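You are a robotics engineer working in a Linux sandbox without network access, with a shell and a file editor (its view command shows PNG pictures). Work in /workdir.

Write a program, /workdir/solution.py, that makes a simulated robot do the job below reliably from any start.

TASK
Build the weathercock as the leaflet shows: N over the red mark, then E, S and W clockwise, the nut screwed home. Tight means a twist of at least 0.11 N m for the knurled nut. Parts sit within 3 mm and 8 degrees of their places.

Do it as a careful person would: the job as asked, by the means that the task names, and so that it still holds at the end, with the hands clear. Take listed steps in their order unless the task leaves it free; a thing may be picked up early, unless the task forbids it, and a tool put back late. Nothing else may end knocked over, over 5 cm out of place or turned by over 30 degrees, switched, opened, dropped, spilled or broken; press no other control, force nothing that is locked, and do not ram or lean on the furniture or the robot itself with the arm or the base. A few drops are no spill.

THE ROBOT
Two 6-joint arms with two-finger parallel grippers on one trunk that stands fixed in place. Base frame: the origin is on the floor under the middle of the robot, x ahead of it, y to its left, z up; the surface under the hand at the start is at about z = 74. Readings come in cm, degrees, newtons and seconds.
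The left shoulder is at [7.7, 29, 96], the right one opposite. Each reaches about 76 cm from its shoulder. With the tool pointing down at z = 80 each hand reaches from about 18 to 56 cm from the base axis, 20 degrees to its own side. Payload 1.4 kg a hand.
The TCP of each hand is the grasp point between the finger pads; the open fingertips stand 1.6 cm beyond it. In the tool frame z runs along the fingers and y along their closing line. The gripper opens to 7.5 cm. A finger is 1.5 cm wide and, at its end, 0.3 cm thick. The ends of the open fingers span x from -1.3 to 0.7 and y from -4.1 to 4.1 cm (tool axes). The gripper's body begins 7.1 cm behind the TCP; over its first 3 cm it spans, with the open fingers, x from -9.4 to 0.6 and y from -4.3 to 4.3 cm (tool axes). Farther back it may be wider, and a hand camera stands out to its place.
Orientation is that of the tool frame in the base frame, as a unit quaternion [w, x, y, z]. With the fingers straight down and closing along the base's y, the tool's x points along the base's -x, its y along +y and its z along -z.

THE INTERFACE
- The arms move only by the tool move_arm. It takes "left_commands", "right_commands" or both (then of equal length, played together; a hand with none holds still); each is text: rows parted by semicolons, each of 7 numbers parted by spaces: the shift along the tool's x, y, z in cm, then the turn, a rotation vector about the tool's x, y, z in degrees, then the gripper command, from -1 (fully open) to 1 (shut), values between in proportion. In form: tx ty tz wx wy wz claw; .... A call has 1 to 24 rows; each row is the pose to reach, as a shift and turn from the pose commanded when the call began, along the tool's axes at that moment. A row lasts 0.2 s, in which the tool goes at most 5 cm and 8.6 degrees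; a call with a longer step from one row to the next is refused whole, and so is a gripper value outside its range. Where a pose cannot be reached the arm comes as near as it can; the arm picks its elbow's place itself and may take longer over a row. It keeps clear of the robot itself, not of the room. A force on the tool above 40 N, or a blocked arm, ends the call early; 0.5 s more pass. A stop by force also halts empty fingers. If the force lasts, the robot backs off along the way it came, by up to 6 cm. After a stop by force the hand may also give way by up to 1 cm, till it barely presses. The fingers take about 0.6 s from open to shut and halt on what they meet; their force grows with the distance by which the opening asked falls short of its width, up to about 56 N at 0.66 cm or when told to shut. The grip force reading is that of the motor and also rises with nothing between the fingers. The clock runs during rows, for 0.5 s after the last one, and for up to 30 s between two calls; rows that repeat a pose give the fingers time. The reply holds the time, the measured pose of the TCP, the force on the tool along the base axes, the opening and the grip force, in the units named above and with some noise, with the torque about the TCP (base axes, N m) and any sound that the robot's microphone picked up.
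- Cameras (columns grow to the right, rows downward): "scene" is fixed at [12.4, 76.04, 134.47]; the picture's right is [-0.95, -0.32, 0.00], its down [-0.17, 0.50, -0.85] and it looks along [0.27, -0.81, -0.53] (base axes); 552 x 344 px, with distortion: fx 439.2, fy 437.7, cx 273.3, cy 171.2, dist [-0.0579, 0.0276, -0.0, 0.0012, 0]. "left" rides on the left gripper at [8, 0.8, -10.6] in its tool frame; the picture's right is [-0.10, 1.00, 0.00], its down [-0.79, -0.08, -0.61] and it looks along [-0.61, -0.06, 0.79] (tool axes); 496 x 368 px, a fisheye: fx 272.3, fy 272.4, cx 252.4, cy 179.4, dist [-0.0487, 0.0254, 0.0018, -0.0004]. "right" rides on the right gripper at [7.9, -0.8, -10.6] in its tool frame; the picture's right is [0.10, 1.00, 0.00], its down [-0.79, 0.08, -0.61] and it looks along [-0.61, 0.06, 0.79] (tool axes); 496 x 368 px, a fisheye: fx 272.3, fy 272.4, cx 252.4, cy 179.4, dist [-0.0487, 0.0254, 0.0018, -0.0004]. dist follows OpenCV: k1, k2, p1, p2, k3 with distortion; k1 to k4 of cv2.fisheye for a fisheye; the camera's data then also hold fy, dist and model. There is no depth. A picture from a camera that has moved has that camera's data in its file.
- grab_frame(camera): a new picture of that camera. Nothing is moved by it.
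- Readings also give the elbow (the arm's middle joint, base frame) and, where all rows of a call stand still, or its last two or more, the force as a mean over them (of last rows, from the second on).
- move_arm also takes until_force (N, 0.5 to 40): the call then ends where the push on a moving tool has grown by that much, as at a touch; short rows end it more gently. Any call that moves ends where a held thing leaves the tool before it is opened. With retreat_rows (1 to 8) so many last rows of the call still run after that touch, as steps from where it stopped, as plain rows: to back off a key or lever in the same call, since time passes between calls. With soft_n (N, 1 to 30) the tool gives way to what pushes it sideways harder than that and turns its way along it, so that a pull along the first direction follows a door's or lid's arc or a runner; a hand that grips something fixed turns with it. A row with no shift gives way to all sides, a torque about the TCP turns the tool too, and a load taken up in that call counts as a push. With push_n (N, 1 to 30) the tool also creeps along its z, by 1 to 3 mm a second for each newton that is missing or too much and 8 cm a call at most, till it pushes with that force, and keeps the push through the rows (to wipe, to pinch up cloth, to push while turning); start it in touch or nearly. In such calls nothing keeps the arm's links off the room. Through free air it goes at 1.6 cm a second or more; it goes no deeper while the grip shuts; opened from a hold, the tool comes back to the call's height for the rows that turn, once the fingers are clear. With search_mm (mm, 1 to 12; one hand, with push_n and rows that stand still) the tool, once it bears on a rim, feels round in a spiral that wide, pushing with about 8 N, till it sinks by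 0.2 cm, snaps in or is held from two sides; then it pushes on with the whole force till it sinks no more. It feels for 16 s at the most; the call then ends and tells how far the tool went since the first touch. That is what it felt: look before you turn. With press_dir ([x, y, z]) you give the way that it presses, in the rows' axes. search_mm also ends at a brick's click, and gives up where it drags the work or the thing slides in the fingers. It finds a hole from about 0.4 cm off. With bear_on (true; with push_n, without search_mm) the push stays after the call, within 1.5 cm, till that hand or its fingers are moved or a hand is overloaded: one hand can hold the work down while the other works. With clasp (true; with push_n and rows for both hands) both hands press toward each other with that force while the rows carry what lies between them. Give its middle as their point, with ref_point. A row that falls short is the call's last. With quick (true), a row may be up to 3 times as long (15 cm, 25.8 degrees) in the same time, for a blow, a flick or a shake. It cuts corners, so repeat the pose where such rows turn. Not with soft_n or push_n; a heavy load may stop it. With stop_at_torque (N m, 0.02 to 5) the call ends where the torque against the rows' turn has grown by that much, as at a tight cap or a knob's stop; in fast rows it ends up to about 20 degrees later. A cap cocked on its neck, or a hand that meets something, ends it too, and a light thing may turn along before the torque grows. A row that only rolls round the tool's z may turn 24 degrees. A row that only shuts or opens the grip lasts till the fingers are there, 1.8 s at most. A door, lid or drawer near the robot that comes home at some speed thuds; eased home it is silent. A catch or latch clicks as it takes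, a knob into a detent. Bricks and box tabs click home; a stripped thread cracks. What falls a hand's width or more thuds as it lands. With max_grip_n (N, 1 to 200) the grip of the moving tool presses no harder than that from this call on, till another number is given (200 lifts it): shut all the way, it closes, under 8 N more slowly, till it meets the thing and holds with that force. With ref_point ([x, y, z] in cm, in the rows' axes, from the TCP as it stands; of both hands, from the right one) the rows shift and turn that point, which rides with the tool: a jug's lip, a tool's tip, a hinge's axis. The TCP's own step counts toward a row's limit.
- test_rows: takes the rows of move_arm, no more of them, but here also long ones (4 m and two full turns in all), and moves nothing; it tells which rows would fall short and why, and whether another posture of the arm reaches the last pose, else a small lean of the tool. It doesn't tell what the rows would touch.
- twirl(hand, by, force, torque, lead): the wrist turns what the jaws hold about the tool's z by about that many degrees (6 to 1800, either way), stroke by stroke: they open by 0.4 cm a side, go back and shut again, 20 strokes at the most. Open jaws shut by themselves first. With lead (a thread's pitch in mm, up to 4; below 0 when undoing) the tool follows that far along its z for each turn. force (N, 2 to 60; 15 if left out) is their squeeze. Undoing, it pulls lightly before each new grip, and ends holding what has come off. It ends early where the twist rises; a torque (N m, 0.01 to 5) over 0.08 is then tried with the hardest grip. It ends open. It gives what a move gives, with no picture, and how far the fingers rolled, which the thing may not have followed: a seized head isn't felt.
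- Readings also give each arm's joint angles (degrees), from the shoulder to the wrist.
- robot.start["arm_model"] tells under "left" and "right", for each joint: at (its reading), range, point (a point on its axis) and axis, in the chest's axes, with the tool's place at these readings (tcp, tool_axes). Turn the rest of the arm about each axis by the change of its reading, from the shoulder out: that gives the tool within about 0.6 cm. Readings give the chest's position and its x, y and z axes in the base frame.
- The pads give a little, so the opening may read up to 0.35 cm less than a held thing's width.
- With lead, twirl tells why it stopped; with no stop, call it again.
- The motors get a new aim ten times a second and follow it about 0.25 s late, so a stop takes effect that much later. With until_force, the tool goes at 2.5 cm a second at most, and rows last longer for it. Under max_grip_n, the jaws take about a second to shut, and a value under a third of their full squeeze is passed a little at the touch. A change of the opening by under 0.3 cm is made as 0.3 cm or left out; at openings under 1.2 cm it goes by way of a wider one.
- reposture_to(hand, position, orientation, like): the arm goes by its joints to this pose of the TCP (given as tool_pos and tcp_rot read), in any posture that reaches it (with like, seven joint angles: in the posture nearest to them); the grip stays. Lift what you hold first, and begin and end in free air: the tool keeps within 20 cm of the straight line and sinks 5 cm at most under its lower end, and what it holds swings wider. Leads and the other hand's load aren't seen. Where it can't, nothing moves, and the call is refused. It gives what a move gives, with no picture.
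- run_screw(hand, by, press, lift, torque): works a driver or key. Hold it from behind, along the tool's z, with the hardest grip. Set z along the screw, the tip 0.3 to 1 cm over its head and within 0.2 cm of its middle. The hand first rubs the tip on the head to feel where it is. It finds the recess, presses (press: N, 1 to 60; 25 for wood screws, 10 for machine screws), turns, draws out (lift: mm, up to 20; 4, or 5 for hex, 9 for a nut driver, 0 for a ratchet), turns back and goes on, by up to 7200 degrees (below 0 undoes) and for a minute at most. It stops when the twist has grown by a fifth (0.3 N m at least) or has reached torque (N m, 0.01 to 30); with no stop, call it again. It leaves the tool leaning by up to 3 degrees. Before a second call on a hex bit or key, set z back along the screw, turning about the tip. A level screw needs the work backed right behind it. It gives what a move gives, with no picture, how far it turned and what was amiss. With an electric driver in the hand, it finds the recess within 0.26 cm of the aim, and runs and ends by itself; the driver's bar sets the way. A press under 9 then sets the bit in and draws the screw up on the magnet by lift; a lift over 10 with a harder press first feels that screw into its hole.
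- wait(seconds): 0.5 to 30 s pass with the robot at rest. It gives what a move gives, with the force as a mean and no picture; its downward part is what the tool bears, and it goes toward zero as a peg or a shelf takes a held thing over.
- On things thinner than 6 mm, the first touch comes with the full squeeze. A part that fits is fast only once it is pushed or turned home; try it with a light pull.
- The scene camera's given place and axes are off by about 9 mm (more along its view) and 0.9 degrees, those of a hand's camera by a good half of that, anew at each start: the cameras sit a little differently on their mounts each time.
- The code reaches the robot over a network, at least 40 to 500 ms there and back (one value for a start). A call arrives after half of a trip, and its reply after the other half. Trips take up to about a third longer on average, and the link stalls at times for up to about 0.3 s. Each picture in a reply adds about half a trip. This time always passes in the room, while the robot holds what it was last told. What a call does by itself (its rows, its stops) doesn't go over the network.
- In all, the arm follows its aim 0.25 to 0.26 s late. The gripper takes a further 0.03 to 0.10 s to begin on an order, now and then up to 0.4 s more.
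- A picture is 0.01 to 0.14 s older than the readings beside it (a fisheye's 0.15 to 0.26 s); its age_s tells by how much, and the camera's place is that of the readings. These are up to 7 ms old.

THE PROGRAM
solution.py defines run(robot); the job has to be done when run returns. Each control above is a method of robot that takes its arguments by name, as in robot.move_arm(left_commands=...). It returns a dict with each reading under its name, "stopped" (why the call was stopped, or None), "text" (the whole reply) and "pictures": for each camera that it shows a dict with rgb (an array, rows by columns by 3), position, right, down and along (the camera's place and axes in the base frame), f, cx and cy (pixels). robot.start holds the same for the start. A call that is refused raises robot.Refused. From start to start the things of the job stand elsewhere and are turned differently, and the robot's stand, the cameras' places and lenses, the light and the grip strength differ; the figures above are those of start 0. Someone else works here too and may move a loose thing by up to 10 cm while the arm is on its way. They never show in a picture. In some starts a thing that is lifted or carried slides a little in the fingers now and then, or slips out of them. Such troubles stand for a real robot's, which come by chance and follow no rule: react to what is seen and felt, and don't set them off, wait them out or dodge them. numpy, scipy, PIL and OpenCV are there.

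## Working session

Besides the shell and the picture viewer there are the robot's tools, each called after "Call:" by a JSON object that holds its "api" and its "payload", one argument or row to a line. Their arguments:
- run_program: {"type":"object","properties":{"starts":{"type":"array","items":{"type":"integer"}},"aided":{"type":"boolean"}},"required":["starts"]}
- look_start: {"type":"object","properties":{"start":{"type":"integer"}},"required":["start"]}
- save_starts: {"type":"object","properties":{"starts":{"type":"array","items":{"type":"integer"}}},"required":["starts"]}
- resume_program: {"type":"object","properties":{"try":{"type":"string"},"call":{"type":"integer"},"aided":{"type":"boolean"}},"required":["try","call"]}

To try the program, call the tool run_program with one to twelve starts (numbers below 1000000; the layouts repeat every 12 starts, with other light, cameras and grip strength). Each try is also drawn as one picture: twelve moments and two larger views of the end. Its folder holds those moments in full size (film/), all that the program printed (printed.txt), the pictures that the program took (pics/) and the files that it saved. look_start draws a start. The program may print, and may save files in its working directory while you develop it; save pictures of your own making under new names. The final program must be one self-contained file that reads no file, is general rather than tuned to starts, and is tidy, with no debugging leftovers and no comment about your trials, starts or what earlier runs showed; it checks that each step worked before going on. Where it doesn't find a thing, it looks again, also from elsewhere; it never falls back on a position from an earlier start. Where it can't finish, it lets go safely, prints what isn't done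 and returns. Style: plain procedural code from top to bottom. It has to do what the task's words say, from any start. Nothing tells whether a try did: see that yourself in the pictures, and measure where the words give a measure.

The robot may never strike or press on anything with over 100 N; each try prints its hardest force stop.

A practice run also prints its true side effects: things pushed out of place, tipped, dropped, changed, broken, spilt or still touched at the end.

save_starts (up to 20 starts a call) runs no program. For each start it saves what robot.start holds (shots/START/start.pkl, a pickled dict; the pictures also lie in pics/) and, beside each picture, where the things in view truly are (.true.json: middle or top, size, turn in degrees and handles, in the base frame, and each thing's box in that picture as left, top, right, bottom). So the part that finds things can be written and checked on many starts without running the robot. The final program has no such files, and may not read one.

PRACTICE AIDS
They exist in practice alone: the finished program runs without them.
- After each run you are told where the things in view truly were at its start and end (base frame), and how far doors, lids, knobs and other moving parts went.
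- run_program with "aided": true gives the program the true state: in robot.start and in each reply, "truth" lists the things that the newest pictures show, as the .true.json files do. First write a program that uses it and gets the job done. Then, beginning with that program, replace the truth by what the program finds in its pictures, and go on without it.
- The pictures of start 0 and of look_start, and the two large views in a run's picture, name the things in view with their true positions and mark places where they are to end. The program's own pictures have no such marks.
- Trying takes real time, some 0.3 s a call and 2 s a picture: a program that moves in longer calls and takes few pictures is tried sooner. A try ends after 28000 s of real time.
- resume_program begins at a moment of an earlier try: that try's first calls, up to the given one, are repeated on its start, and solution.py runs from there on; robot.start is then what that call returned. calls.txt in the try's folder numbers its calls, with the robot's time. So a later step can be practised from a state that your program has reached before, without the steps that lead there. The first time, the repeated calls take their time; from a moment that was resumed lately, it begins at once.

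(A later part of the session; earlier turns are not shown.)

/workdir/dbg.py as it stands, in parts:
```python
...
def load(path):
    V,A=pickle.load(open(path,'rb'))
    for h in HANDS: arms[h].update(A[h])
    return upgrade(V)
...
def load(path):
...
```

```bash
cd /workdir && cat src/g_paths.py src/i_finding.py
```

```text
# ---------------------------------------------------------------- keeping clear

PARKED = np.array([-35.0, -15, 110, 60, 90, 0])
FOLDED = np.array([-15.0, 130, 20])
SWEEP = np.radians([65, 70, 52, 28, 22, 14])
MARGIN = 2.5
chance = np.random.default_rng(1)


def held_by(hand):
    return next((thing for thing in things.values() if thing["hand"] == hand), None)


def padded(shape):
    """A shape that stands for one with a centimetre more all round."""
    return {**shape, "planes": shape["planes"] - (0, 0, 0, 1), "skin": skin(shape), "radius": shape["radius"] + 1}


def bulk_of(thing):
    """The shape to keep clear of; the cockerel tips easily, so it is given more room."""
    return padded(thing["shape"]) if thing["name"] == "cockerel" else thing["shape"]


def bulk_of_arm(hand):
    """The shapes, with their poses, of an arm that stands still."""
    return [(padded(shape), pose) for shape, pose in robot_pieces({hand: arms[hand]["stance"]})]


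def obstacles_for(hand):
    """The shapes, with their poses, that an arm has to keep clear of."""
    return ([(bulk_of(thing), place_of(thing)) for thing in things.values() if thing["hand"] != hand]
            + [(TRUNK, np.eye(4))] + bulk_of_arm(OTHER[hand]))


def load_of(hand):
    """The shape that a hand holds, with its pose in the tool's frame, or None."""
    held = held_by(hand)
    return held and (held["shape"], held["pose"])


def separation(movers, obstacles, enough=8.0):
    """The least distance between two lists of shapes with their poses, as far as it is less than enough."""
    middles = np.array([carry(pose, shape["middle"]) for shape, pose in obstacles])
    radii = np.array([shape["radius"] for shape, _ in obstacles])
    for mover in movers:
        apart = length(middles - carry(mover[1], mover[0]["middle"])) - radii - mover[0]["radius"]
        for k in np.flatnonzero(apart < enough):
            (small, small_pose), (large, large_pose) = sorted([mover, obstacles[k]], key=lambda item: item[0]["radius"])
            pose = inverse(large_pose) @ small_pose
            if outside(large, carry(pose, small["middle"][None]))[0] < enough + small["radius"]:
                enough = min(enough, outside(large, carry(pose, skin(small))).min())
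    return enough


def height_of(shape, pose):
    """How far a shape's lowest corner is above the table."""
    return (shape["corners"] @ pose[2, :3]).min() + pose[2, 3] - TABLE


def clearance(hand, q, obstacles, gap=None, load=None, floor=True):
    """How far the arm at readings q, with its load (shape and pose in the tool's frame), is from touching."""
    frames = arms[hand]["stand"] @ chain(hand, q + arms[hand]["offset"])
    movers = [(gripper(arms[hand]["gap"] if gap is None else gap), frames[6])]
    movers += [(load[0], frames[6] @ load[1])] if load else []
    least = separation(movers, [(LINKS[1], frames[1])], min(height_of(*mover) for mover in movers) if floor else 8.0)
    return separation(movers + [(LINKS[k], frames[k]) for k in (2, 3)], obstacles, min(least, 8.0))


def find_path(hand, goal, margin):
    """Corners of a clear way through the joints to the goal, or None. Near its ends it may pass closer to things."""
    start, obstacles, load = arms[hand]["q"], obstacles_for(hand), load_of(hand)
    ends = [(q, clearance(hand, q, obstacles, load=load) - 0.2) for q in (start, goal)]

    def free(a, b):
        span, done = abs(b - a) @ SWEEP, 0.0
        while done < span:
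            q = a + (b - a) * done / span
            needed = min([margin] + [room + 0.08 * abs(q - end) @ SWEEP for end, room in ends])
            spare = clearance(hand, q, obstacles, load=load) - needed
            if spare < 0:
                return False
            done += 1.5 * spare + 1.5
        return True

    trees = [[[start]], [[goal]]]
    if free(start, goal):
        return [start, goal]
    for attempt in range(1500):
        own, other = trees[attempt % 2], trees[1 - attempt % 2]
        wish = start + (goal - start) * chance.random()
        wish[1:4] += (FOLDED - wish[1:4]) * max(0.0, chance.uniform(-0.5, 1))
        wish += chance.normal(size=6) * (8 + attempt / 15)
        branch = min(own, key=lambda path: abs(path[-1] - wish) @ SWEEP)
        q = branch[-1] + (wish - branch[-1]) * min(1, 25 / (abs(wish - branch[-1]) @ SWEEP))
        if joint_room(hand, q) > 2 and free(q, branch[-1]):
            own.append(branch + [q])
            meeting = min(other, key=lambda path: abs(path[-1] - q) @ SWEEP)
            if free(q, meeting[-1]):
                path = (own[-1] + meeting[::-1])[::1 - 2 * (attempt % 2)]
                corners = [0]
                while corners[-1] < len(path) - 1:
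                    first = corners[-1]
                    corners.append(next(k for k in range(len(path) - 1, first, -1)
                                        if k == first + 1 or free(path[first], path[k])))
                return [path[k] for k in corners]
    return None


def run_along(hand, corners):
    """Runs along a way through the joints, slowly at its corners and near things."""
    take_stance(hand, np.zeros(6))
    obstacles, path = obstacles_for(hand), [corners[0]]
    for a, b in zip(corners, corners[1:]):
        span, done = max(1.2 * abs(b - a).max(), abs(b - a) @ SWEEP), 0.0
        while done < span:
            room = max(0.0, clearance(hand, path[-1], obstacles, load=load_of(hand)))
            done = min(span, done + min(8.0, 0.8 + 1.5 * room, 0.8 + 0.7 * done, 0.5 + 0.45 * (span - done)))
            path.append(a + (b - a) * done / span)
    follow(hand, path)
    learn_bias(hand, 0.6)


def travel(hand, goal):
    """Takes the arm to the joint readings by a clear way, sending the other arm off first if it is in the way."""
    hindered = clearance(hand, goal, bulk_of_arm(OTHER[hand]), floor=False) < MARGIN
    corners = None if hindered else find_path(hand, goal, MARGIN)
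    if corners is None and goal is not PARKED:
        park(OTHER[hand])
    corners = corners or find_path(hand, goal, MARGIN) or find_path(hand, goal, MARGIN / 2)
    if corners is None:
        raise Failed("no clear way for the %s arm" % hand)
    run_along(hand, corners)


def approach(hand, pose, opening):
    """Takes the empty hand to a pose, where it is to have that opening; on the way it is as narrow as it can be."""
    if opening < arms[hand]["opening"]:
        grip(hand, opening)
    travel(hand, readings_for(hand, pose))
    if opening > arms[hand]["opening"]:
        grip(hand, opening)


def park(hand):
    if abs(arms[hand]["q"] - PARKED).max() > 3:
        travel(hand, PARKED)


# ---------------------------------------------------------------- finding things on the table

COLOURS = {"table": ((-0.01, -0.01, 0), (0.05, 0.06, 0.25)), "shadow": ((-0.07, -0.09, -0.6), (0.05, 0.06, 0.4)),
           "black": ((0.12, 0.07, -1.0), (0.05, 0.06, 0.35)), "gold": ((0.3, 0.95, -0.1), (0.12, 0.28, 0.45)),
           "copper": ((0.66, 0.53, -0.8), (0.15, 0.15, 0.5)), "white": ((0.1, 0.12, 0.5), (0.05, 0.06, 0.18)),
           "red": ((1.0, 0.18, -0.5), (0.2, 0.12, 0.3)), "wood": ((0.21, 0.33, 0.3), (0.07, 0.08, 0.3))}
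LAYERS = np.array([0.3, 0.8, 1.4, 2.1, 3.0, 4.2, 6.0, 8.0])
CELL = 3 * MAP_STEP
PLAINLY_THERE = 1.2
UNDERSIDES = {"base": (0, 0, -1), "back": (0, -1, 0), "front": (0, 1, 0), "end": (-1, 0, 0)}
YAWS = {"leaflet": range(-30, 31, 3), "hub": range(0, 88, 22)}
PARTS = ["large ball", "hub", "N", "E", "S", "W", "small ball", "ring", "arrow", "nut", "cockerel"]
TIPPING = ("large ball", "small ball", "arrow", "cockerel")
ROUND = ("large ball", "small ball", "ring", "nut")


def rest_pose(name, underside):
    """How a thing lies on the table with that side down, its middle over the origin."""
    shape = SHAPES[name]
    faces = ConvexHull(shape["corners"]).equations
    face = max(faces, key=lambda face: face[:3] @ UNDERSIDES[underside] / -(face[:3] @ shape["middle"] + face[3]))
    pose = np.eye(4)
    pose[:3, :3] = Rotation.align_vectors([(0, 0, -1)], [face[:3]])[0].as_matrix()
    pose[:3, 3] = *-carry(pose, shape["middle"])[:2], TABLE - face[3]
    return pose


def materials_of(view, colours):
    """For an array of a view's colours how likely each material is, judged against the colour of the table."""
    tint = np.log((colours + 12) / (view["table"] + 12)) @ np.array([(1, -1, 0), (0, 1, -1), (0, 1, 0)]).T
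    odds = np.stack([(1 + (((tint - mean) / spread) ** 2).sum(-1) / 6) ** -5 for mean, spread in COLOURS.values()], -1)
    return (odds / (odds.sum(-1, keepdims=True) + 0.001)).astype(np.float32)


def material_cells(views):
    """How surely each cell above the table holds each material: bare table speaks against it, other things less so."""
    places, votes = map_points(np.dstack(np.meshgrid(*(np.arange(1, size, 3) for size in MAP_SIZE)))), 0
    for view in views:
        likely, layers = materials_of(view, cv2.GaussianBlur(view["image"], (0, 0), 0.6)), []
        near = (30 / length(places - view["camera"][:3, 3])).astype(np.float32) ** 3
        for height in LAYERS:
            pixels, good = (grid[1::3, 1::3] for grid in map_pixels(view, TABLE + height))
            layers.append(sample(likely, pixels) * (good * near)[..., None])
        votes = votes + np.array(layers)
    total = votes.sum(3, keepdims=True)
    against = 0.75 * votes[..., :2].sum(3, keepdims=True) + 0.25 * total + 0.05
    return votes / (against + 0.75 * votes)


def rub_out(cells, thing):
    """Takes a thing that is known out of the cells."""
    layer, row, column = np.nonzero(cells[..., 2:].max(3) > 0.15)
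    points = map_points(np.c_[column, row] * 3 + 1) + np.outer(LAYERS[layer], (0, 0, 1))
    points = carry(inverse(place_of(thing)), points)
    near = np.flatnonzero(length(points - thing["shape"]["middle"]) < thing["shape"]["radius"] + 1)
    near = near[outside(thing["shape"], points[near]) < 0.5]
    cells[layer[near], row[near], column[near]] = 0


def probes(name, rest):
    """Points in and just outside a resting thing, each with its layer, its material's number and its weight."""
    shape = SHAPES[name]
    corners = carry(rest, shape["corners"])
    layers = chance.choice(np.flatnonzero(LAYERS < corners[:, 2].max() - TABLE + 1), 12000)
    points = np.c_[chance.uniform(corners.min(0)[:2] - 1.5, corners.max(0)[:2] + 1.5, (12000, 2)), TABLE + LAYERS[layers]]
    beyond = np.maximum.reduceat(shape["planes"][:, :3] @ carry(inverse(rest), points).T + shape["planes"][:, 3:], shape["first"])
    chosen, weights, kinds = [], [], []
    for kind in sorted(set(shape["material"]) & set(COLOURS)):
        own = beyond[shape["material"] == kind].min(0)
        for group, weight in ((own < 0.05, 1), ((beyond.min(0) > 0.4) & (own < 1.2), -0.7)):
            members = np.flatnonzero(group)[:120]
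            chosen += list(members)
            weights += [weight / len(members) for _ in members]
            kinds += [list(COLOURS).index(kind)] * len(members)
    return points[chosen, :2], layers[chosen], np.array(kinds), np.array(weights) / len(set(kinds))


def likely_poses(name, undersides, cells, count=4):
    """The poses on the table in which a thing best explains the cells, with their scores."""
    found = []
    for underside in undersides:
        rest = rest_pose(name, underside)
        points, layers, kinds, weights = probes(name, rest)
        inner = np.flatnonzero((weights > 0) & (kinds == np.bincount(kinds[weights > 0]).argmax()))
        anchor = inner[length(points[inner]).argmin()]
        seeds = np.argwhere(cells[layers[anchor], :, :, kinds[anchor]] > 0.35)
        seeds = seeds[::1 + len(seeds) // 2500]
        for yaw in [0] if name in ROUND and underside == "base" else YAWS.get(name, range(0, 360, 6)):
            spots = seeds[:, None] + np.rint((points - points[anchor]) @ turn("z", yaw)[:2, :2].T / CELL).astype(int)
            rows, columns = np.clip(spots, 0, np.subtract(cells.shape[1:3], 1)).transpose(2, 0, 1)
            scores = cells[layers, rows, columns, kinds] @ weights
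            for k in np.argsort(-scores)[:40]:
                found.append((scores[k], shift(*map_points(seeds[k, ::-1] * 3 + 1, 0)) @ turn("z", yaw)
                              @ shift(*-points[anchor]) @ rest))
    best = []
    for score, pose in sorted(found, key=lambda item: -item[0])[:600]:
        if len(best) < count and all(differ(pose, other, 1.5, 21) for _, other in best):
            best.append((score, pose))
    return best


def share_seen(view, points, scene):
    """The share of points that a view shows with nothing in front."""
    eye = view["camera"][:3, 3]
    return np.mean(in_picture(view, project(view, points), 15) & (first_hits(scene, eye, points)[0] > 0.99))


def sample_points(thing):
    points = skin(thing["shape"])
    return carry(place_of(thing), points[::1 + len(points) // 25])


def best_views(thing, views, count=8):
    others, points = [other for other in things.values() if other["name"] != thing["name"]], sample_points(thing)
    return sorted(views, key=lambda view: length(view["camera"][:3, 3] - points.mean(0))
                  / (0.01 + share_seen(view, points, scene_of(view, others))))[:count]


def on_table(thing, shifts=0.5, yaw=6.0):
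    """Lets a fit move the thing as it might lie on the table, or as it might lean on something there."""
    rise, tilt = (0.4, 10) if thing.get("leans") else (0.03, 0.8 / thing["shape"]["radius"])
    return loosen(thing, (shifts, shifts, rise), (tilt, tilt, yaw))


def likeness(thing, views):
    """How well the pictures show the thing's brightest material just where it should be, from -1 to 1.

    Where too little of that is in sight, the support of its outline stands in.
    """
    kind = next(kind for kind in ("red", "gold", "copper", "white", "wood") if kind in thing["shape"]["material"])
    others = [other for other in things.values() if other["name"] != thing["name"]]
    corners = np.vstack([piece for piece, made in zip(thing["shape"]["pieces"], thing["shape"]["material"]) if made == kind])
    expected, seen = [], []
    for view in views:
        eye, pose = view["camera"][:3, 3], thing_pose(thing, view["stances"])
        box = project(view, carry(pose, corners))
        step = max(1, np.ptp(box, axis=0).max() / 50)
        pixels = np.dstack(np.meshgrid(*(np.arange(low - 3 * step, high + 3 * step, step) for low, high in zip(box.min(0), box.max(0)))))
        ends = carry(view["camera"], to_rays(view["lens"], pixels).reshape(-1, 3) * length(carry(pose, corners.mean(0)) - eye))
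        own, made = first_hits([(thing["shape"], pose)], eye, ends)
        other, other_made = first_hits(scene_of(view, others), eye, ends)
        valid = in_picture(view, pixels).ravel() & (other > np.minimum(own, 1.05)) & (made != "steel")
        valid &= (other_made != kind) | (own < other)
        expected.append(cv2.GaussianBlur((made == kind).reshape(pixels.shape[:2]).astype(float), (0, 0), 0.6).ravel()[valid])
        seen.append(materials_of(view, sample(view["image"], pixels))[..., list(COLOURS).index(kind)].ravel()[valid])
    expected, seen = np.concatenate(expected), np.concatenate(seen)
    if min(expected.sum(), (1 - expected).sum()) < 20:
        return thing["support"]
    return np.corrcoef(expected, seen + 0.02 * chance.normal(size=len(seen)))[0, 1]


def is_lost(thing):
    return place_of(thing)[2, 3] < 0


def lose(name):
    """Notes that a thing's place is not known."""
    things[name] = new_thing(name, shift(0, 0, -1000))


def worth(thing, views):
    """How well a thing that was just fitted to the views suits them."""
    return thing["support"] + 2 * likeness(thing, views)


def find(names, cells, views, fallen):
    """Finds those of some things of like build that are lost, the surest first; fallen ones may lie in more ways."""
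    undersides = ["back", "front", "base"] if names[0] in LETTERS or fallen and names[0] in TIPPING else ["base"]
    names, found = [name for name in names if is_lost(things[name]) and not things[name]["on"]], []
    for name in names:
        for score, pose in likely_poses(name, undersides, cells, 2 + 2 * len(names) + len(undersides) // 2 + 6 * fallen):
            for leans in (False, True)[:1 + (fallen and name in PARTS)]:
                thing = on_table({**new_thing(name, pose), "leans": leans}, 0.3 + SHAPES[name]["radius"] / 15)
                chosen = best_views(thing, views)
                fit([thing], chosen, things.values(), (24, 12, 6, 3) if name == "leaflet" else (8, 4, 3), play=False)
                found.append((score + worth(thing, chosen) - 0.2 * leans, thing))
    link["cands"] = found  # DBG
    for score, thing in sorted(found, key=lambda item: -item[0]):
        middles = [carry(other["pose"], other["pivot"]) for other in [thing] + [things[name] for name in names]]
        if is_lost(things[thing["name"]]) and length(np.array(middles[1:]) - middles[0]).min() > 1.5 and score > PLAINLY_THERE:
            things[thing["name"]] = thing
            rub_out(cells, thing)
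            say("found", thing["name"], middles[0], "%.2f" % score, "leans" * thing["leans"], "up", thing["pose"][2, :3], truth_all(thing["name"]))  # DBG


def survey(views, fallen=False):
    """Makes sure of the things that are known, and looks for the others."""
    cells = material_cells(views)
    for name, thing in list(things.items()):
        if not is_lost(thing) and not thing["on"]:
            chosen = best_views(thing, views)
            fit([on_table(thing, 0.2, 3)], chosen, things.values(), play=False)
            say("known", name, "%.2f" % worth(thing, chosen))  # DBG
            if worth(thing, chosen) < PLAINLY_THERE:
                lose(name)
    for thing in things.values():
        rub_out(cells, thing)
    for name in ("foot", "leaflet", "rack", "hub", "arrow", "cockerel", "large ball", "small ball", "letters", "nut", "ring"):
        find(list(LETTERS) if name == "letters" else [name], cells, views, fallen)
```

```bash
cd /workdir && ls runs/030_start20/pics | sed -n '60,110p' | tr '\n' ' '; cat mont.py | head -30
```

```text
119_right.png 122_right.json 122_right.png 128_right.json 128_right.png 134_left.json 134_left.png 135_right.json 135_right.png 156_left.json 156_left.png 157_right.json 157_right.png 160_left.json 160_left.png 161_right.json 161_right.png 187_left.json 187_left.png 189_right.json 189_right.png 192_left.json 192_left.png 193_right.json 193_right.png 215_left.json 215_left.png 216_right.json 216_right.png 219_left.json 219_left.png 220_right.json 220_right.png 242_left.json 242_left.png 243_right.json 243_right.png 247_left.json 247_left.png 248_right.json 248_right.png 269_left.json 269_left.png 270_right.json 270_right.png 273_left.json 273_left.png 274_right.json 274_right.png 297_left.json 297_left.png import pickle, numpy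 as np, cv2, json
for cam in ['scene','left','right']:
    ims=[pickle.load(open(f'shots/{i}/start.pkl','rb'))['pictures'][cam]['rgb'] for i in range(12)]
    ims=[cv2.putText(np.ascontiguousarray(im),str(i),(5,25),0,0.9,(255,0,0),2) for i,im in enumerate(ims)]
    m=np.vstack([np.hstack(ims[r*3:r*3+3]) for r in range(4)])
    cv2.imwrite(f'v/all_{cam}.png',m[...,::-1])
for i in range(12):
    s=pickle.load(open(f'shots/{i}/start.pkl','rb'))
    print(i,s['pictures']['scene']['position'],s['pictures']['scene']['f'],s['pictures']['scene']['rgb'].shape,s['pictures']['left']['f'],s['pictures']['left']['rgb'].shape, s['left_tool_pos'],s['right_tool_pos'])
    d={}
    for c in ['scene','left','right']:
        for t in json.load(open(f'shots/{i}/pics/000_{c}.true.json'))['things']: d[t['name']]=t
    for n,t in d.items(): print('   ',n,t['centre'],t['size'],t['yaw'],t['tilt'],t['foot_top_z'], {k:v for k,v in t.items() if k not in('name','centre','size','yaw','tilt','foot_top_z','box')} or '')
```

```bash
cd /workdir && python3 - <<'E'
import cv2,numpy as np
d='runs/030_start20/pics/'
ims=[cv2.imread(d+f) for f in ['134_left.png','135_right.png','156_left.png','157_right.png']]
cv2.imwrite('v/a.png',cv2.resize(np.vstack([np.hstack(ims[:2]),np.hstack(ims[2:])]),None,fx=1.4,fy=1.4))
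E
```

```text
(no output)
```

View /workdir/v/a.png

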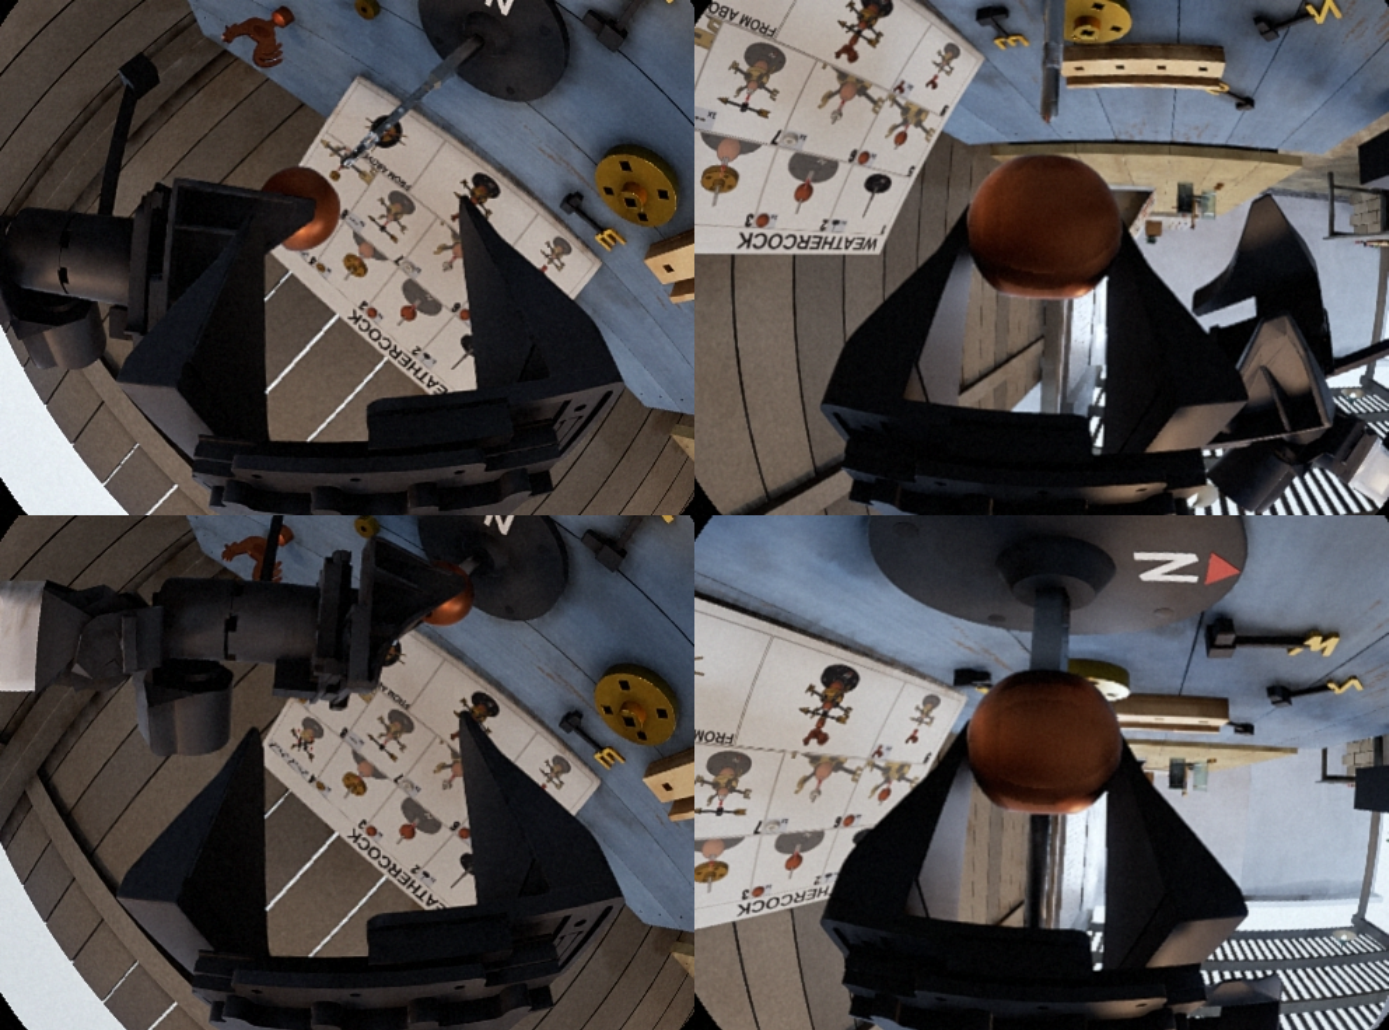

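```bash
cd /workdir && echo ---16; grep -n -B14 -A32 '!! call' runs/030_start16/printed.txt | cut -c1-220; echo ---19; tail -n 22 runs/030_start19/printed.txt | cut -c1-220; echo ---22; tail -n 22 runs/030_start22/printed.txt | cut -c1-220
```

```text
---16
21-CHECKPOINT large ball 94
22-  [94] large ball r seat t58 az42 p2.3 c4.2 r45
23-  [100] in hand 5.21 [-0.03 -0.01  0.01] [-0.4 -1.2 -0.5] s0.77/210 [ 0.02  0.01 -0.04] [ 0. -0.  0.] s0.83/303 like 0.94 T[53.9, -3.9, 97.8] y-149 t0
24-  [106] over [-0.   -0.04  0.21] 4
25-  [107] touched [-0.05 -0.08 -0.4 ] aim [0. 0.]
26-  [121] lower [ 0.08  0.05 -0.02] 0.0 [1.0, -0.1, -0.1]
27-  [123] in hand 5.21 [ 0.05 -0.01 -0.04] [-0.5  0.   0.2] s0.67/188 [ 0.13  0.02 -0.07] [ 0.  0. -0.] s0.76/363 like 0.90 T[53.9, -4.0, 78.7] y-149 t0
28-  [123] down [-0.15 -0.02 -0.03]
29-  [128] seated [-0.06  0.01 -0.03] [-0.1  0.4  0.2] s0.78/191 like 0.90 T[53.9, -4.0, 78.7] y-149 t0
30-CHECKPOINT large ball 130
31-  [130] hub l start t60 az23 p2.4 c3.0 r36 > l seat t60 az-58 p2.4 c3.0 r40
32-  [136] seen 5.0 [-0.05 -0.06 -0.01] [ 0.   0.2 -0.3] s0.73/216 like 0.87 T[61.1, 11.0, 75.5] y81 t0
33-  [138] seen 2.0 [-0.03 -0.01 -0.03] [-0.   0.2  0.1] s0.74/444 like 0.87 T[61.1, 11.0, 75.5] y81 t0
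34-  [145] off [ 0.06 -0.12  0.   -0.2   1.06 -0.07] gap 2.68 2.6 [ 0.11 -0.07  0.03]
35:!! call 146 stopped in row 7 (left hand): the held thing left the tool; the commanded pose is now the measured one []
36-Trouble: the left arm did not get there (stopped in row 7 (left hand): the held thing left the tool; the commanded pose is now the measured one).
37-CHECKPOINT trouble 146
38-  [229] known foot 2.50
39-  [229] known leaflet 2.10
40-  [229] known rack 2.20
41-  [229] known N 2.47
42-  [229] known E 2.43
43-  [229] known S 2.20
44-  [229] known W 2.45
45-  [229] known small ball 2.69
46-  [229] known ring 2.74
47-  [229] known arrow 2.60
48-  [229] known nut 2.71
49-  [229] known cockerel 2.71
50-  [229] found hub [58.95 13.24 75.55] 3.33  up [0. 0. 1.] T[59.9, 11.4, 75.5] y77 t0
51-CHECKPOINT surveyed 229
52-  [229] hub l start t60 az-11 p2.4 c3.0 r46 > l seat t60 az2 p2.4 c3.0 r36
53-  [233] seen 5.0 [ 0.05  0.01 -0.02] [0.  0.1 0.5] s0.83/210 like 0.89 T[59.9, 11.4, 75.5] y77 t0
54-  [235] seen 2.0 [ 0.01 -0.   -0.05] [ 0.   0.1 -0.5] s0.76/440 like 0.87 T[59.9, 11.4, 75.5] y77 t0
55-  [242] off [ 0.12  0.07  0.07  0.39  0.47 -0.14] gap 2.53 2.6 [0.11 0.07 0.08]
56-  [244] in hand 2.53 [ 0.02 -0.05 -0.  ] [ 0.6  0.7 -0. ] s0.81/169 like 0.93 T[58.6, 11.8, 77.3] y77 t4
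57-CHECKPOINT hub 244
58-  [244] hub l seat t60 az2 p2.4 c7.0 r36
59-  [249] in hand 2.53 [-0.04 -0.01  0.04] [ 0.2 -0.6  0.2] s0.75/319 [-0.01  0.16 -0.03] [-0.   0.  -0.3] s0.85/336 like 0.75 T[54.0, -4.3, 96.7] y90 t1
60-  [258] over [-0.03 -0.1   0.34] 7
61-  [259] touched [-0.02 -0.07 -0.53] aim [0. 0.]
62-  [269] lower [ 0.04 -0.07 -0.07] 0.2 [-0.9, 0.6, 0.2]
63-  [271] in hand 2.53 [ 0.01 -0.01 -0.02] [-0.5  0.5 -0.6] s0.77/273 [ 0.06 -0.04  0.03] [ 0.   0.  -0.3] s0.82/381 like 0.91 T[54.0, -4.0, 82.5] y90 t1
64-  [271] down [ 0.02 -0.   -0.03]
65-  [276] seated [ 0.03  0.01 -0.04] [0.1 0.1 1.7] s0.79/338 like 0.89 T[54.0, -4.0, 82.5] y90 t0
66-CHECKPOINT hub 278
67-  [278] N l start t17 az-94 p0.0 c0.8 r32 > l rest(back 41,-4) t17 az41 p0.0 c0.8 r22 > r rest(back 41,-4) t21 az41 p3.0 c4.0 r46 > r seat t90 az77 p3.0 c4.0 r9
---19
  [376] off [ 0.15  0.12  0.24 -0.77 -0.13 -0.04] gap 3.18 3.2 [0.13 0.13 0.22]
  [378] in hand 3.18 [-0.03 -0.02  0.02] [0.4 0.  0.9] s0.83/176 like 0.90 T[56.0, 17.5, 78.6] y45 t90
CHECKPOINT W 378
  [378] W l rest(back 28,10) t3 az-82 p0.0 c4.8 r52 > r rest(back 28,10) t53 az96 p2.2 c3.5 r43 > r rest(end 38,-6) t42 az-36^ p2.2 c3.5 r34 > r rest(end 38,-6) t34 az54 p3.0 c4.0 r49 > r seat t56 az92^ p3.0 c4.0 r16
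  [382] in hand 3.18 [-0.02  0.01  0.03] [ 0.2 -0.  -0.1] s0.85/172 like 0.87 T[27.7, 6.4, 78.5] y-83 t90
  [384] lower [-0.01 -0.13 -0.04] 0.2 [0.3, -0.1, 2.3]
  [388] lies [-0.08 -0.14  0.01] [-0.  -0.   0.6] s0.70/203 like 0.94 T[27.5, 6.2, 74.6] y-84 t90
CHECKPOINT W 388
  [388] W r start t53 az96 p2.2 c3.5 r43 > r rest(end 38,-6) t42 az-36^ p2.2 c3.5 r34 > r rest(end 38,-6) t34 az54 p3.0 c4.0 r49 > r seat t56 az92^ p3.0 c4.0 r16
  [394] seen 5.0 [-0.21  0.12  0.  ] [-0.1 -0.  -0.2] s0.74/185 like 0.65 T[27.5, 6.2, 74.6] y-84 t90
  [396] seen 2.0 [-0.03  0.05  0.  ] [-0.1 -0.1  0. ] s0.69/369 like 0.58 T[27.5, 6.2, 74.6] y-84 t90
  [399] off [ 0.09  0.05  0.05 -0.2   0.47  0.21] gap 0.48 0.5 [-0.06 -0.07  0.13]
  [401] in hand 0.48 [-0.01 -0.04  0.03] [ 0.4  0.4 -0.8] s0.83/149 like 0.83 T[27.4, 6.2, 78.4] y-83 t90
CHECKPOINT W 401
  [401] W r rest(end 38,-6) t42 az-36^ p2.2 c7.5 r35 > r rest(end 38,-6) t34 az54 p3.0 c4.0 r49 > r seat t56 az92^ p3.0 c4.0 r16
  [404] in hand 0.48 [-0.01 -0.01 -0.01] [ 0.2 -0.3 -0. ] s0.89/154 like 0.96 T[38.0, -5.5, 82.4] y-30 t90
  [406] lower [-0.01  0.1   0.05] 0.6 [-0.9, 0.4, 0.9]
  [410] lies [-0.05 -0.    0.01] [ 0.1 -0.1  0.4] s0.88/186 like 0.95 T[37.9, -5.5, 78.6] y55 t90
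CHECKPOINT W 410
  [410] W r start t34 az54 p3.0 c4.0 r49 > r seat t56 az92^ p3.0 c4.0 r16
Trouble: no clear way for the right arm.
CHECKPOINT trouble 410
---22
  [418] in hand 0.46 [-0.   -0.02 -0.07] [-0.3  0.1 -0.4] s0.70/152 [-0.07 -0.08  0.  ] [-0.   0.   0.2] s0.66/934 [-0.04 -0.02 -0.01] [ 0.   0.  -0.1] s0.67/529 like 0.76 T[60.7, 0.7, 83.1] y-2 t1
  [418] down [0.01 0.04 0.13]
  [423] seated [-0.05  0.07  0.04] [-2.   0.2  1.2] s0.78/259 like 0.79 T[60.7, 0.7, 83.0] y-2 t2
CHECKPOINT S 425
  [425] W r start t53 az35 p3.0 c4.0 r26 > r rest(end 28,-22) t42 az108^ p3.0 c4.0 r46 > r rest(end 28,-22) t26 az-162^ p0.8 c3.0 r31 > r seat t64 az88 p0.8 c3.0 r23
  [432] seen 5.0 [0.05 0.19 0.01] [-0.1 -0.  -0.1] s0.81/181 like 0.77 T[34.6, 25.1, 74.6] y-146 t90
  [434] seen 2.0 [-0.01  0.01 -0.01] [-0.1 -0.1  0. ] s0.80/368 like 0.74 T[34.6, 25.1, 74.6] y-146 t90
  [438] off [-0.09  0.02  0.02  0.27  0.47 -0.35] gap 0.49 0.5 [-0.15  0.02  0.01]
  [440] in hand 0.49 [-0.02 -0.03  0.01] [ 0.3  1.  -1. ] s0.72/157 like 0.87 T[34.6, 25.0, 78.3] y-146 t91
CHECKPOINT W 440
  [440] W r rest(end 28,-22) t42 az108^ p3.0 c8.0 r46 > r rest(end 28,-22) t26 az-162^ p0.8 c3.0 r31 > r seat t64 az88 p0.8 c3.0 r23
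  [444] in hand 0.49 [-0.04 -0.03 -0.03] [ 0.5 -0.9 -0.4] s0.87/159 like 0.90 T[28.0, -22.5, 82.4] y126 t89
  [446] lower [-0.01  0.07 -0.08] 0.6 [-2.1, 1.3, 1.4]
  [450] lies [ 0.04  0.02 -0.  ] [-0.   0.1 -0.8] s0.89/187 like 0.84 T[28.3, -22.4, 78.6] y-163 t90
CHECKPOINT W 450
  [450] W r start t26 az-163^ p0.8 c3.0 r31 > r seat t64 az88 p0.8 c3.0 r23
  [455] seen 5.0 [-0.12  0.15 -0.01] [0.  0.1 0.1] s0.63/151 like 0.91 T[28.3, -22.4, 78.6] y-163 t90
  [457] seen 2.0 [-0.01  0.04 -0.  ] [0.1 0.1 0. ] s0.64/309 like 0.90 T[28.3, -22.4, 78.6] y-163 t90
  [461] off [ 0.05  0.06  0.06 -0.35  0.08 -0.47] gap 1.52 1.6 [-0.02  0.07 -0.  ]
  [463] in hand 1.48 [-0.07  0.01  0.08] [-0.6 -1.8 -2.2] s0.50/150 like 0.90 T[28.2, -22.4, 82.2] y-130 t88 [0.5  0.21 0.13 0.17 0.13 0.07 0.15]
CHECKPOINT W 463
  [463] W r seat t63 az88 p0.8 c7.0 r25
```

```bash
cd /workdir && sed -n '136,150p;232,250p' runs/030_start16/calls.txt | tr '\n' '|'; echo; ls runs/030_start16/pics | grep png | sed -n '48,62p;92,104p' | tr '\n' ' '; python3 - <<'E'
import json,glob
for f in sorted(glob.glob('/workdir/runs/030_start16/pics/*left.json')):
    n=int(f.split('/')[-1][:3])
    if 130<n<190 and n<175 or 255<n<300:
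        d=json.load(open(f)); print(n,d['position'],d['along'])
E
```

```text
136 410.2 s grab_frame|137 412.4 s move_arm|138 412.6 s grab_frame|139 414.7 s move_arm|140 415.8 s move_arm|141 416.9 s move_arm|142 418.0 s move_arm|143 419.1 s move_arm|144 420.2 s move_arm|145 421.7 s move_arm|146 423.6 s move_arm|147 424.7 s move_arm|148 426.2 s move_arm|149 428.3 s move_arm|150 430.2 s move_arm|232 683.9 s move_arm|233 684.1 s grab_frame|234 686.3 s move_arm|235 686.5 s grab_frame|236 688.8 s move_arm|237 689.9 s move_arm|238 691.0 s move_arm|239 692.1 s move_arm|240 693.2 s move_arm|241 694.3 s move_arm|242 695.8 s move_arm|243 697.9 s move_arm|244 698.1 s grab_frame|245 704.3 s move_arm|246 706.8 s move_arm|247 712.5 s move_arm|248 712.7 s grab_frame|249 713.0 s grab_frame|250 714.7 s move_arm|
214_left.png 217_left.png 221_left.png 224_left.png 227_left.png 230_left.png 235_right.png 238_right.png 241_right.png 245_right.png 248_right.png 252_right.png 255_right.png 258_right.png 261_right.png 394_left.png 398_left.png 404_left.png 412_right.png 414_right.png 418_right.png 423_left.png 424_right.png 432_left.png 433_right.png 437_left.png 438_right.png 448_left.png 131 [42.36, 16.35, 100.91] [0.6293, -0.7652, -0.1364]
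155 [42.3, 16.24, 100.9] [0.6264, -0.7674, -0.1366]
161 [42.29, 16.22, 100.89] [0.6261, -0.7677, -0.1368]
171 [43.38, 3.27, 78.8] [0.9123, 0.3665, 0.183]
173 [45.73, 4.26, 77.37] [0.9156, 0.3564, 0.1861]
277 [41.55, 14.6, 78.77] [0.9589, -0.204, 0.1972]
280 [43.89, 13.8, 77.06] [0.9613, -0.2022, 0.1871]
289 [44.64, 14.28, 79.26] [0.9696, -0.2178, 0.1113]
293 [39.09, -5.2, 97.77] [0.983, 0.0021, 0.1835]
```

View /workdir/runs/030_start16/film.png

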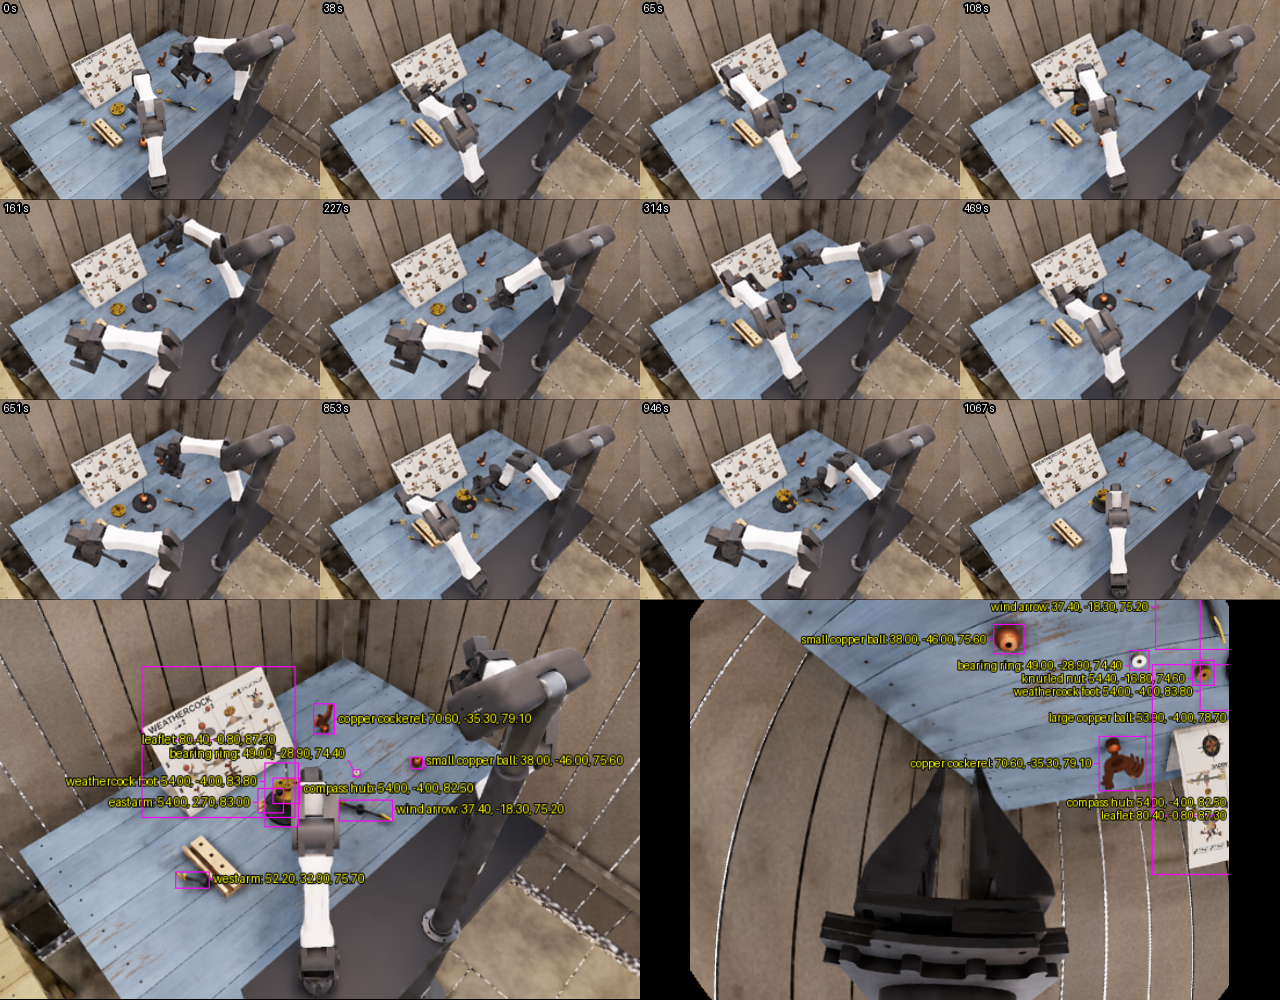

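```bash
cd /workdir && for s in 13 14 15 16 17 18 19 21 22 23 24; do echo == $s; grep -A5 -E '\] hub . start' runs/030_start$s/printed.txt | grep -E 'hub|off|in hand|2\.0 \[' | grep -v CHECK | cut -c1-150; done; grep -n -A14 'def hub\|"hub":' src/d_shapes.py | head -60
```

```text
== 13
  [134] hub l start t52 az-15 p2.4 c3.0 r50 > l seat t52 az-12 p2.4 c3.0 r39
  [140] seen 2.0 [ 0.02 -0.01 -0.01] [-0.   0.2 -0.2] s0.84/537 like 0.92 T[55.3, 16.6, 75.5] y-95 t0
  [143] off [-0.03 -0.04  0.04  0.05  0.23 -0.15] gap 2.64 2.6 [-0.03 -0.04  0.04]
  [145] in hand 2.61 [ 0.02 -0.01 -0.02] [ 0.7 -0.7  0.3] s0.76/271 like 0.92 T[53.9, 16.9, 77.8] y-96 t3
== 14
  [129] hub l start t52 az-27 p2.4 c3.0 r40 > l seat t52 az-30 p2.4 c3.0 r42
  [134] seen 2.0 [-0.06  0.06  0.04] [0.1 0.2 0.1] s0.85/531 like 0.85 T[50.5, 45.9, 75.5] y4 t0
  [137] off [-0.03  0.04  0.04 -0.03 -0.39 -0.61] gap 2.71 2.6 [-0.08  0.07  0.08]
  [139] in hand 2.71 [ 0.01 -0.    0.04] [-0.3  0.4 -0. ] s0.73/268 like 0.81 T[49.5, 45.5, 78.2] y4 t3
== 15
  [231] hub l start t52 az29 p2.4 c3.0 r46 > l seat t52 az-28 p2.4 c3.0 r43
  [237] seen 2.0 [ 0.01  0.01 -0.01] [-0.1  0.1 -0.6] s0.78/523 like 0.91 T[56.5, 22.2, 75.5] y148 t0
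  [244] off [ 0.11  0.05  0.08 -0.18  1.58  0.29] gap 2.69 2.6 [0.09 0.06 0.08]
  [246] in hand 2.69 [ 0.07 -0.09 -0.02] [ 0.1 -0.1 -0.3] s0.77/267 like 0.88 T[55.3, 22.3, 77.9] y147 t2
== 16
  [130] hub l start t60 az23 p2.4 c3.0 r36 > l seat t60 az-58 p2.4 c3.0 r40
  [138] seen 2.0 [-0.03 -0.01 -0.03] [-0.   0.2  0.1] s0.74/444 like 0.87 T[61.1, 11.0, 75.5] y81 t0
  [145] off [ 0.06 -0.12  0.   -0.2   1.06 -0.07] gap 2.68 2.6 [ 0.11 -0.07  0.03]
  [229] hub l start t60 az-11 p2.4 c3.0 r46 > l seat t60 az2 p2.4 c3.0 r36
  [235] seen 2.0 [ 0.01 -0.   -0.05] [ 0.   0.1 -0.5] s0.76/440 like 0.87 T[59.9, 11.4, 75.5] y77 t0
  [242] off [ 0.12  0.07  0.07  0.39  0.47 -0.14] gap 2.53 2.6 [0.11 0.07 0.08]
  [244] in hand 2.53 [ 0.02 -0.05 -0.  ] [ 0.6  0.7 -0. ] s0.81/169 like 0.93 T[58.6, 11.8, 77.3] y77 t4
== 17
  [148] hub l start t52 az41 p2.4 c3.0 r34 > l seat t52 az-12 p2.4 c3.0 r44
  [154] seen 2.0 [ 0.   -0.03 -0.02] [-0.2  0.  -0.2] s0.77/531 like 0.77 T[44.2, 33.2, 75.5] y142 t0
  [161] off [-0.07 -0.1   0.02  0.05  0.49 -0.16] gap 2.53 2.6 [-0.07 -0.02  0.02]
  [163] in hand 2.53 [-0.17 -0.04  0.07] [1.7 0.7 1.3] s0.61/248 like 0.78 T[43.3, 33.3, 78.3] y132 t2
== 18
  [150] hub l start t52 az16 p2.4 c3.0 r39 > l seat t52 az-12 p2.4 c3.0 r49
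  [156] seen 2.0 [0.03 0.   0.01] [-0.2  0.1  0.2] s0.83/505 like 0.90 T[50.3, 26.8, 75.5] y-154 t0
  [160] off [-0.07  0.01 -0.01  0.11  0.4   0.13] gap 2.63 2.6 [-0.08  0.02 -0.  ]
  [162] in hand 2.63 [-0.09 -0.03 -0.03] [ 1.1 -1.   0.1] s0.81/286 like 0.88 T[49.0, 27.0, 77.8] y-155 t2
== 19
  [132] hub l start t52 az-61 p2.4 c3.0 r44 > l seat t52 az-30 p2.4 c3.0 r40
  [138] seen 2.0 [0.01 0.02 0.  ] [-0.   0.1  0.1] s0.82/485 like 0.85 T[35.1, -4.5, 75.5] y60 t0
  [145] off [-0.15  0.1   0.   -0.78  0.13 -0.1 ] gap 2.7 2.6 [-0.06  0.08 -0.02]
  [147] in hand 2.7 [-0.03 -0.02 -0.02] [-0.5 -0.6 -0.4] s0.76/237 like 0.84 T[34.1, -3.5, 78.0] y60 t3
== 21
  [126] hub l start t52 az-3 p2.4 c3.0 r36 > l seat t52 az-10 p2.4 c3.0 r48
  [132] seen 2.0 [-0.    0.02 -0.03] [-0.   0.2 -0.1] s0.88/541 like 0.92 T[66.4, 31.8, 75.5] y6 t0
  [137] off [-0.02 -0.02  0.01 -0.61  0.92 -0.29] gap 2.62 2.6 [-0.01  0.01  0.01]
  [139] in hand 2.62 [ 0.   -0.01  0.02] [ 0.6 -1.   0.1] s0.81/267 like 0.91 T[65.0, 31.7, 77.4] y5 t3
== 22
  [221] hub l start t48 az17 p2.4 c3.0 r51 > l seat t48 az-40 p2.4 c3.0 r40
  [227] seen 2.0 [-0.   -0.01 -0.01] [-0.1  0.1 -0.3] s0.84/607 like 0.92 T[51.3, 17.3, 75.5] y147 t0
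  [230] off [-0.   -0.1  -0.01  0.17  0.03  0.09] gap 2.55 2.6 [-0.12 -0.09  0.09]
  [232] in hand 2.55 [-0.11 -0.04  0.02] [-1.9  0.1 -2.3] s0.76/293 like 0.87 T[50.3, 17.6, 78.0] y151 t3
== 23
  [129] hub l start t52 az-16 p2.4 c3.0 r50 > l seat t52 az-10 p2.4 c3.0 r49
  [136] seen 2.0 [0.04 0.07 0.01] [-0.   0.1  0.2] s0.86/517 like 0.92 T[57.6, 26.2, 75.5] y173 t0
  [138] off [ 0.04  0.03 -0.05  0.01  0.13 -0.21] gap 2.53 2.6 [ 0.07  0.   -0.03]
  [140] in hand 2.53 [-0.03 -0.07  0.09] [1.8 0.5 0.8] s0.72/250 like 0.88 T[56.3, 26.1, 77.5] y165 t4
== 24
  [135] hub r start t48 az103 p2.4 c3.0 r33 > r seat t48 az47 p2.4 c3.0 r42
  [141] seen 2.0 [ 0.02  0.01 -0.  ] [-0.1 -0.1 -0.2] s0.82/582 like 0.80 T[29.0, -3.4, 75.5] y-35 t0
  [143] off [-0.   -0.06 -0.01  0.18  0.19 -0.23] gap 2.55 2.6 [0.02 0.05 0.05]
  [145] in hand 2.55 [-0.09 -0.02  0.11] [-0.9  0.3 -1.6] s0.69/269 like 0.77 T[28.3, -4.0, 78.6] y-30 t2
104:    "hub": make_shape(
105-        gold=[lathe((4.3, 0), (4.3, 1.6), sides=32), lathe((1.3, 1.6), (1.3, 3.0))],
106-        hole=bore(1.13, 0, 3.0, sides=4) + [carry(turn("z", a) @ shift(SOCKET_OUT), bore(0.98, 1.6, sides=4)[0])
107-                                           for a in (0, 90, 180, 270)]),
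108-    "small ball": make_shape(copper=[ball(1.87, 3.2)], hole=bore(0.8, 0, 3.2)),
109-    "ring": make_shape(steel=[lathe((1.2, 0), (1.2, 0.78))], white=[lathe((1.2, 0.78), (1.2, 0.8))], hole=bore(0.8, 0, 0.8)),
110-    "arrow": make_shape(
111-        black=[lathe((1.2, 0), (1.2, 2.4))] + [block((s * 1.15, s * 7.4), (-0.275, 0.275), (0.925, 1.475)) for s in (-1, 1)],
112-        gold=[plate(0.4, (6.8, 0.08), (6.8, 2.32), (10.2, 1.2))]
113-        + [plate(0.4, (-5.15, 1.2), (-6.2, z), (-10.2, z), (-9.2, 1.2)) for z in (0, 2.4)],
114-        hole=bore(0.8, 0, 2.4)),
115-    "nut": make_shape(gold=[lathe((1.4, 0), (1.4, 1.2))], hole=bore(0.8, 0, 1.2)),
116-    "cockerel": make_shape(
117-        copper=[lathe((1.56, 0), (1.56, 1.8), (0.58, 2.45))] + [plate(1.0, *part) for part in (
118-            [(-0.5, 2.4), (0.5, 2.4), (1.0, 3.7), (-1.0, 3.7)],
```

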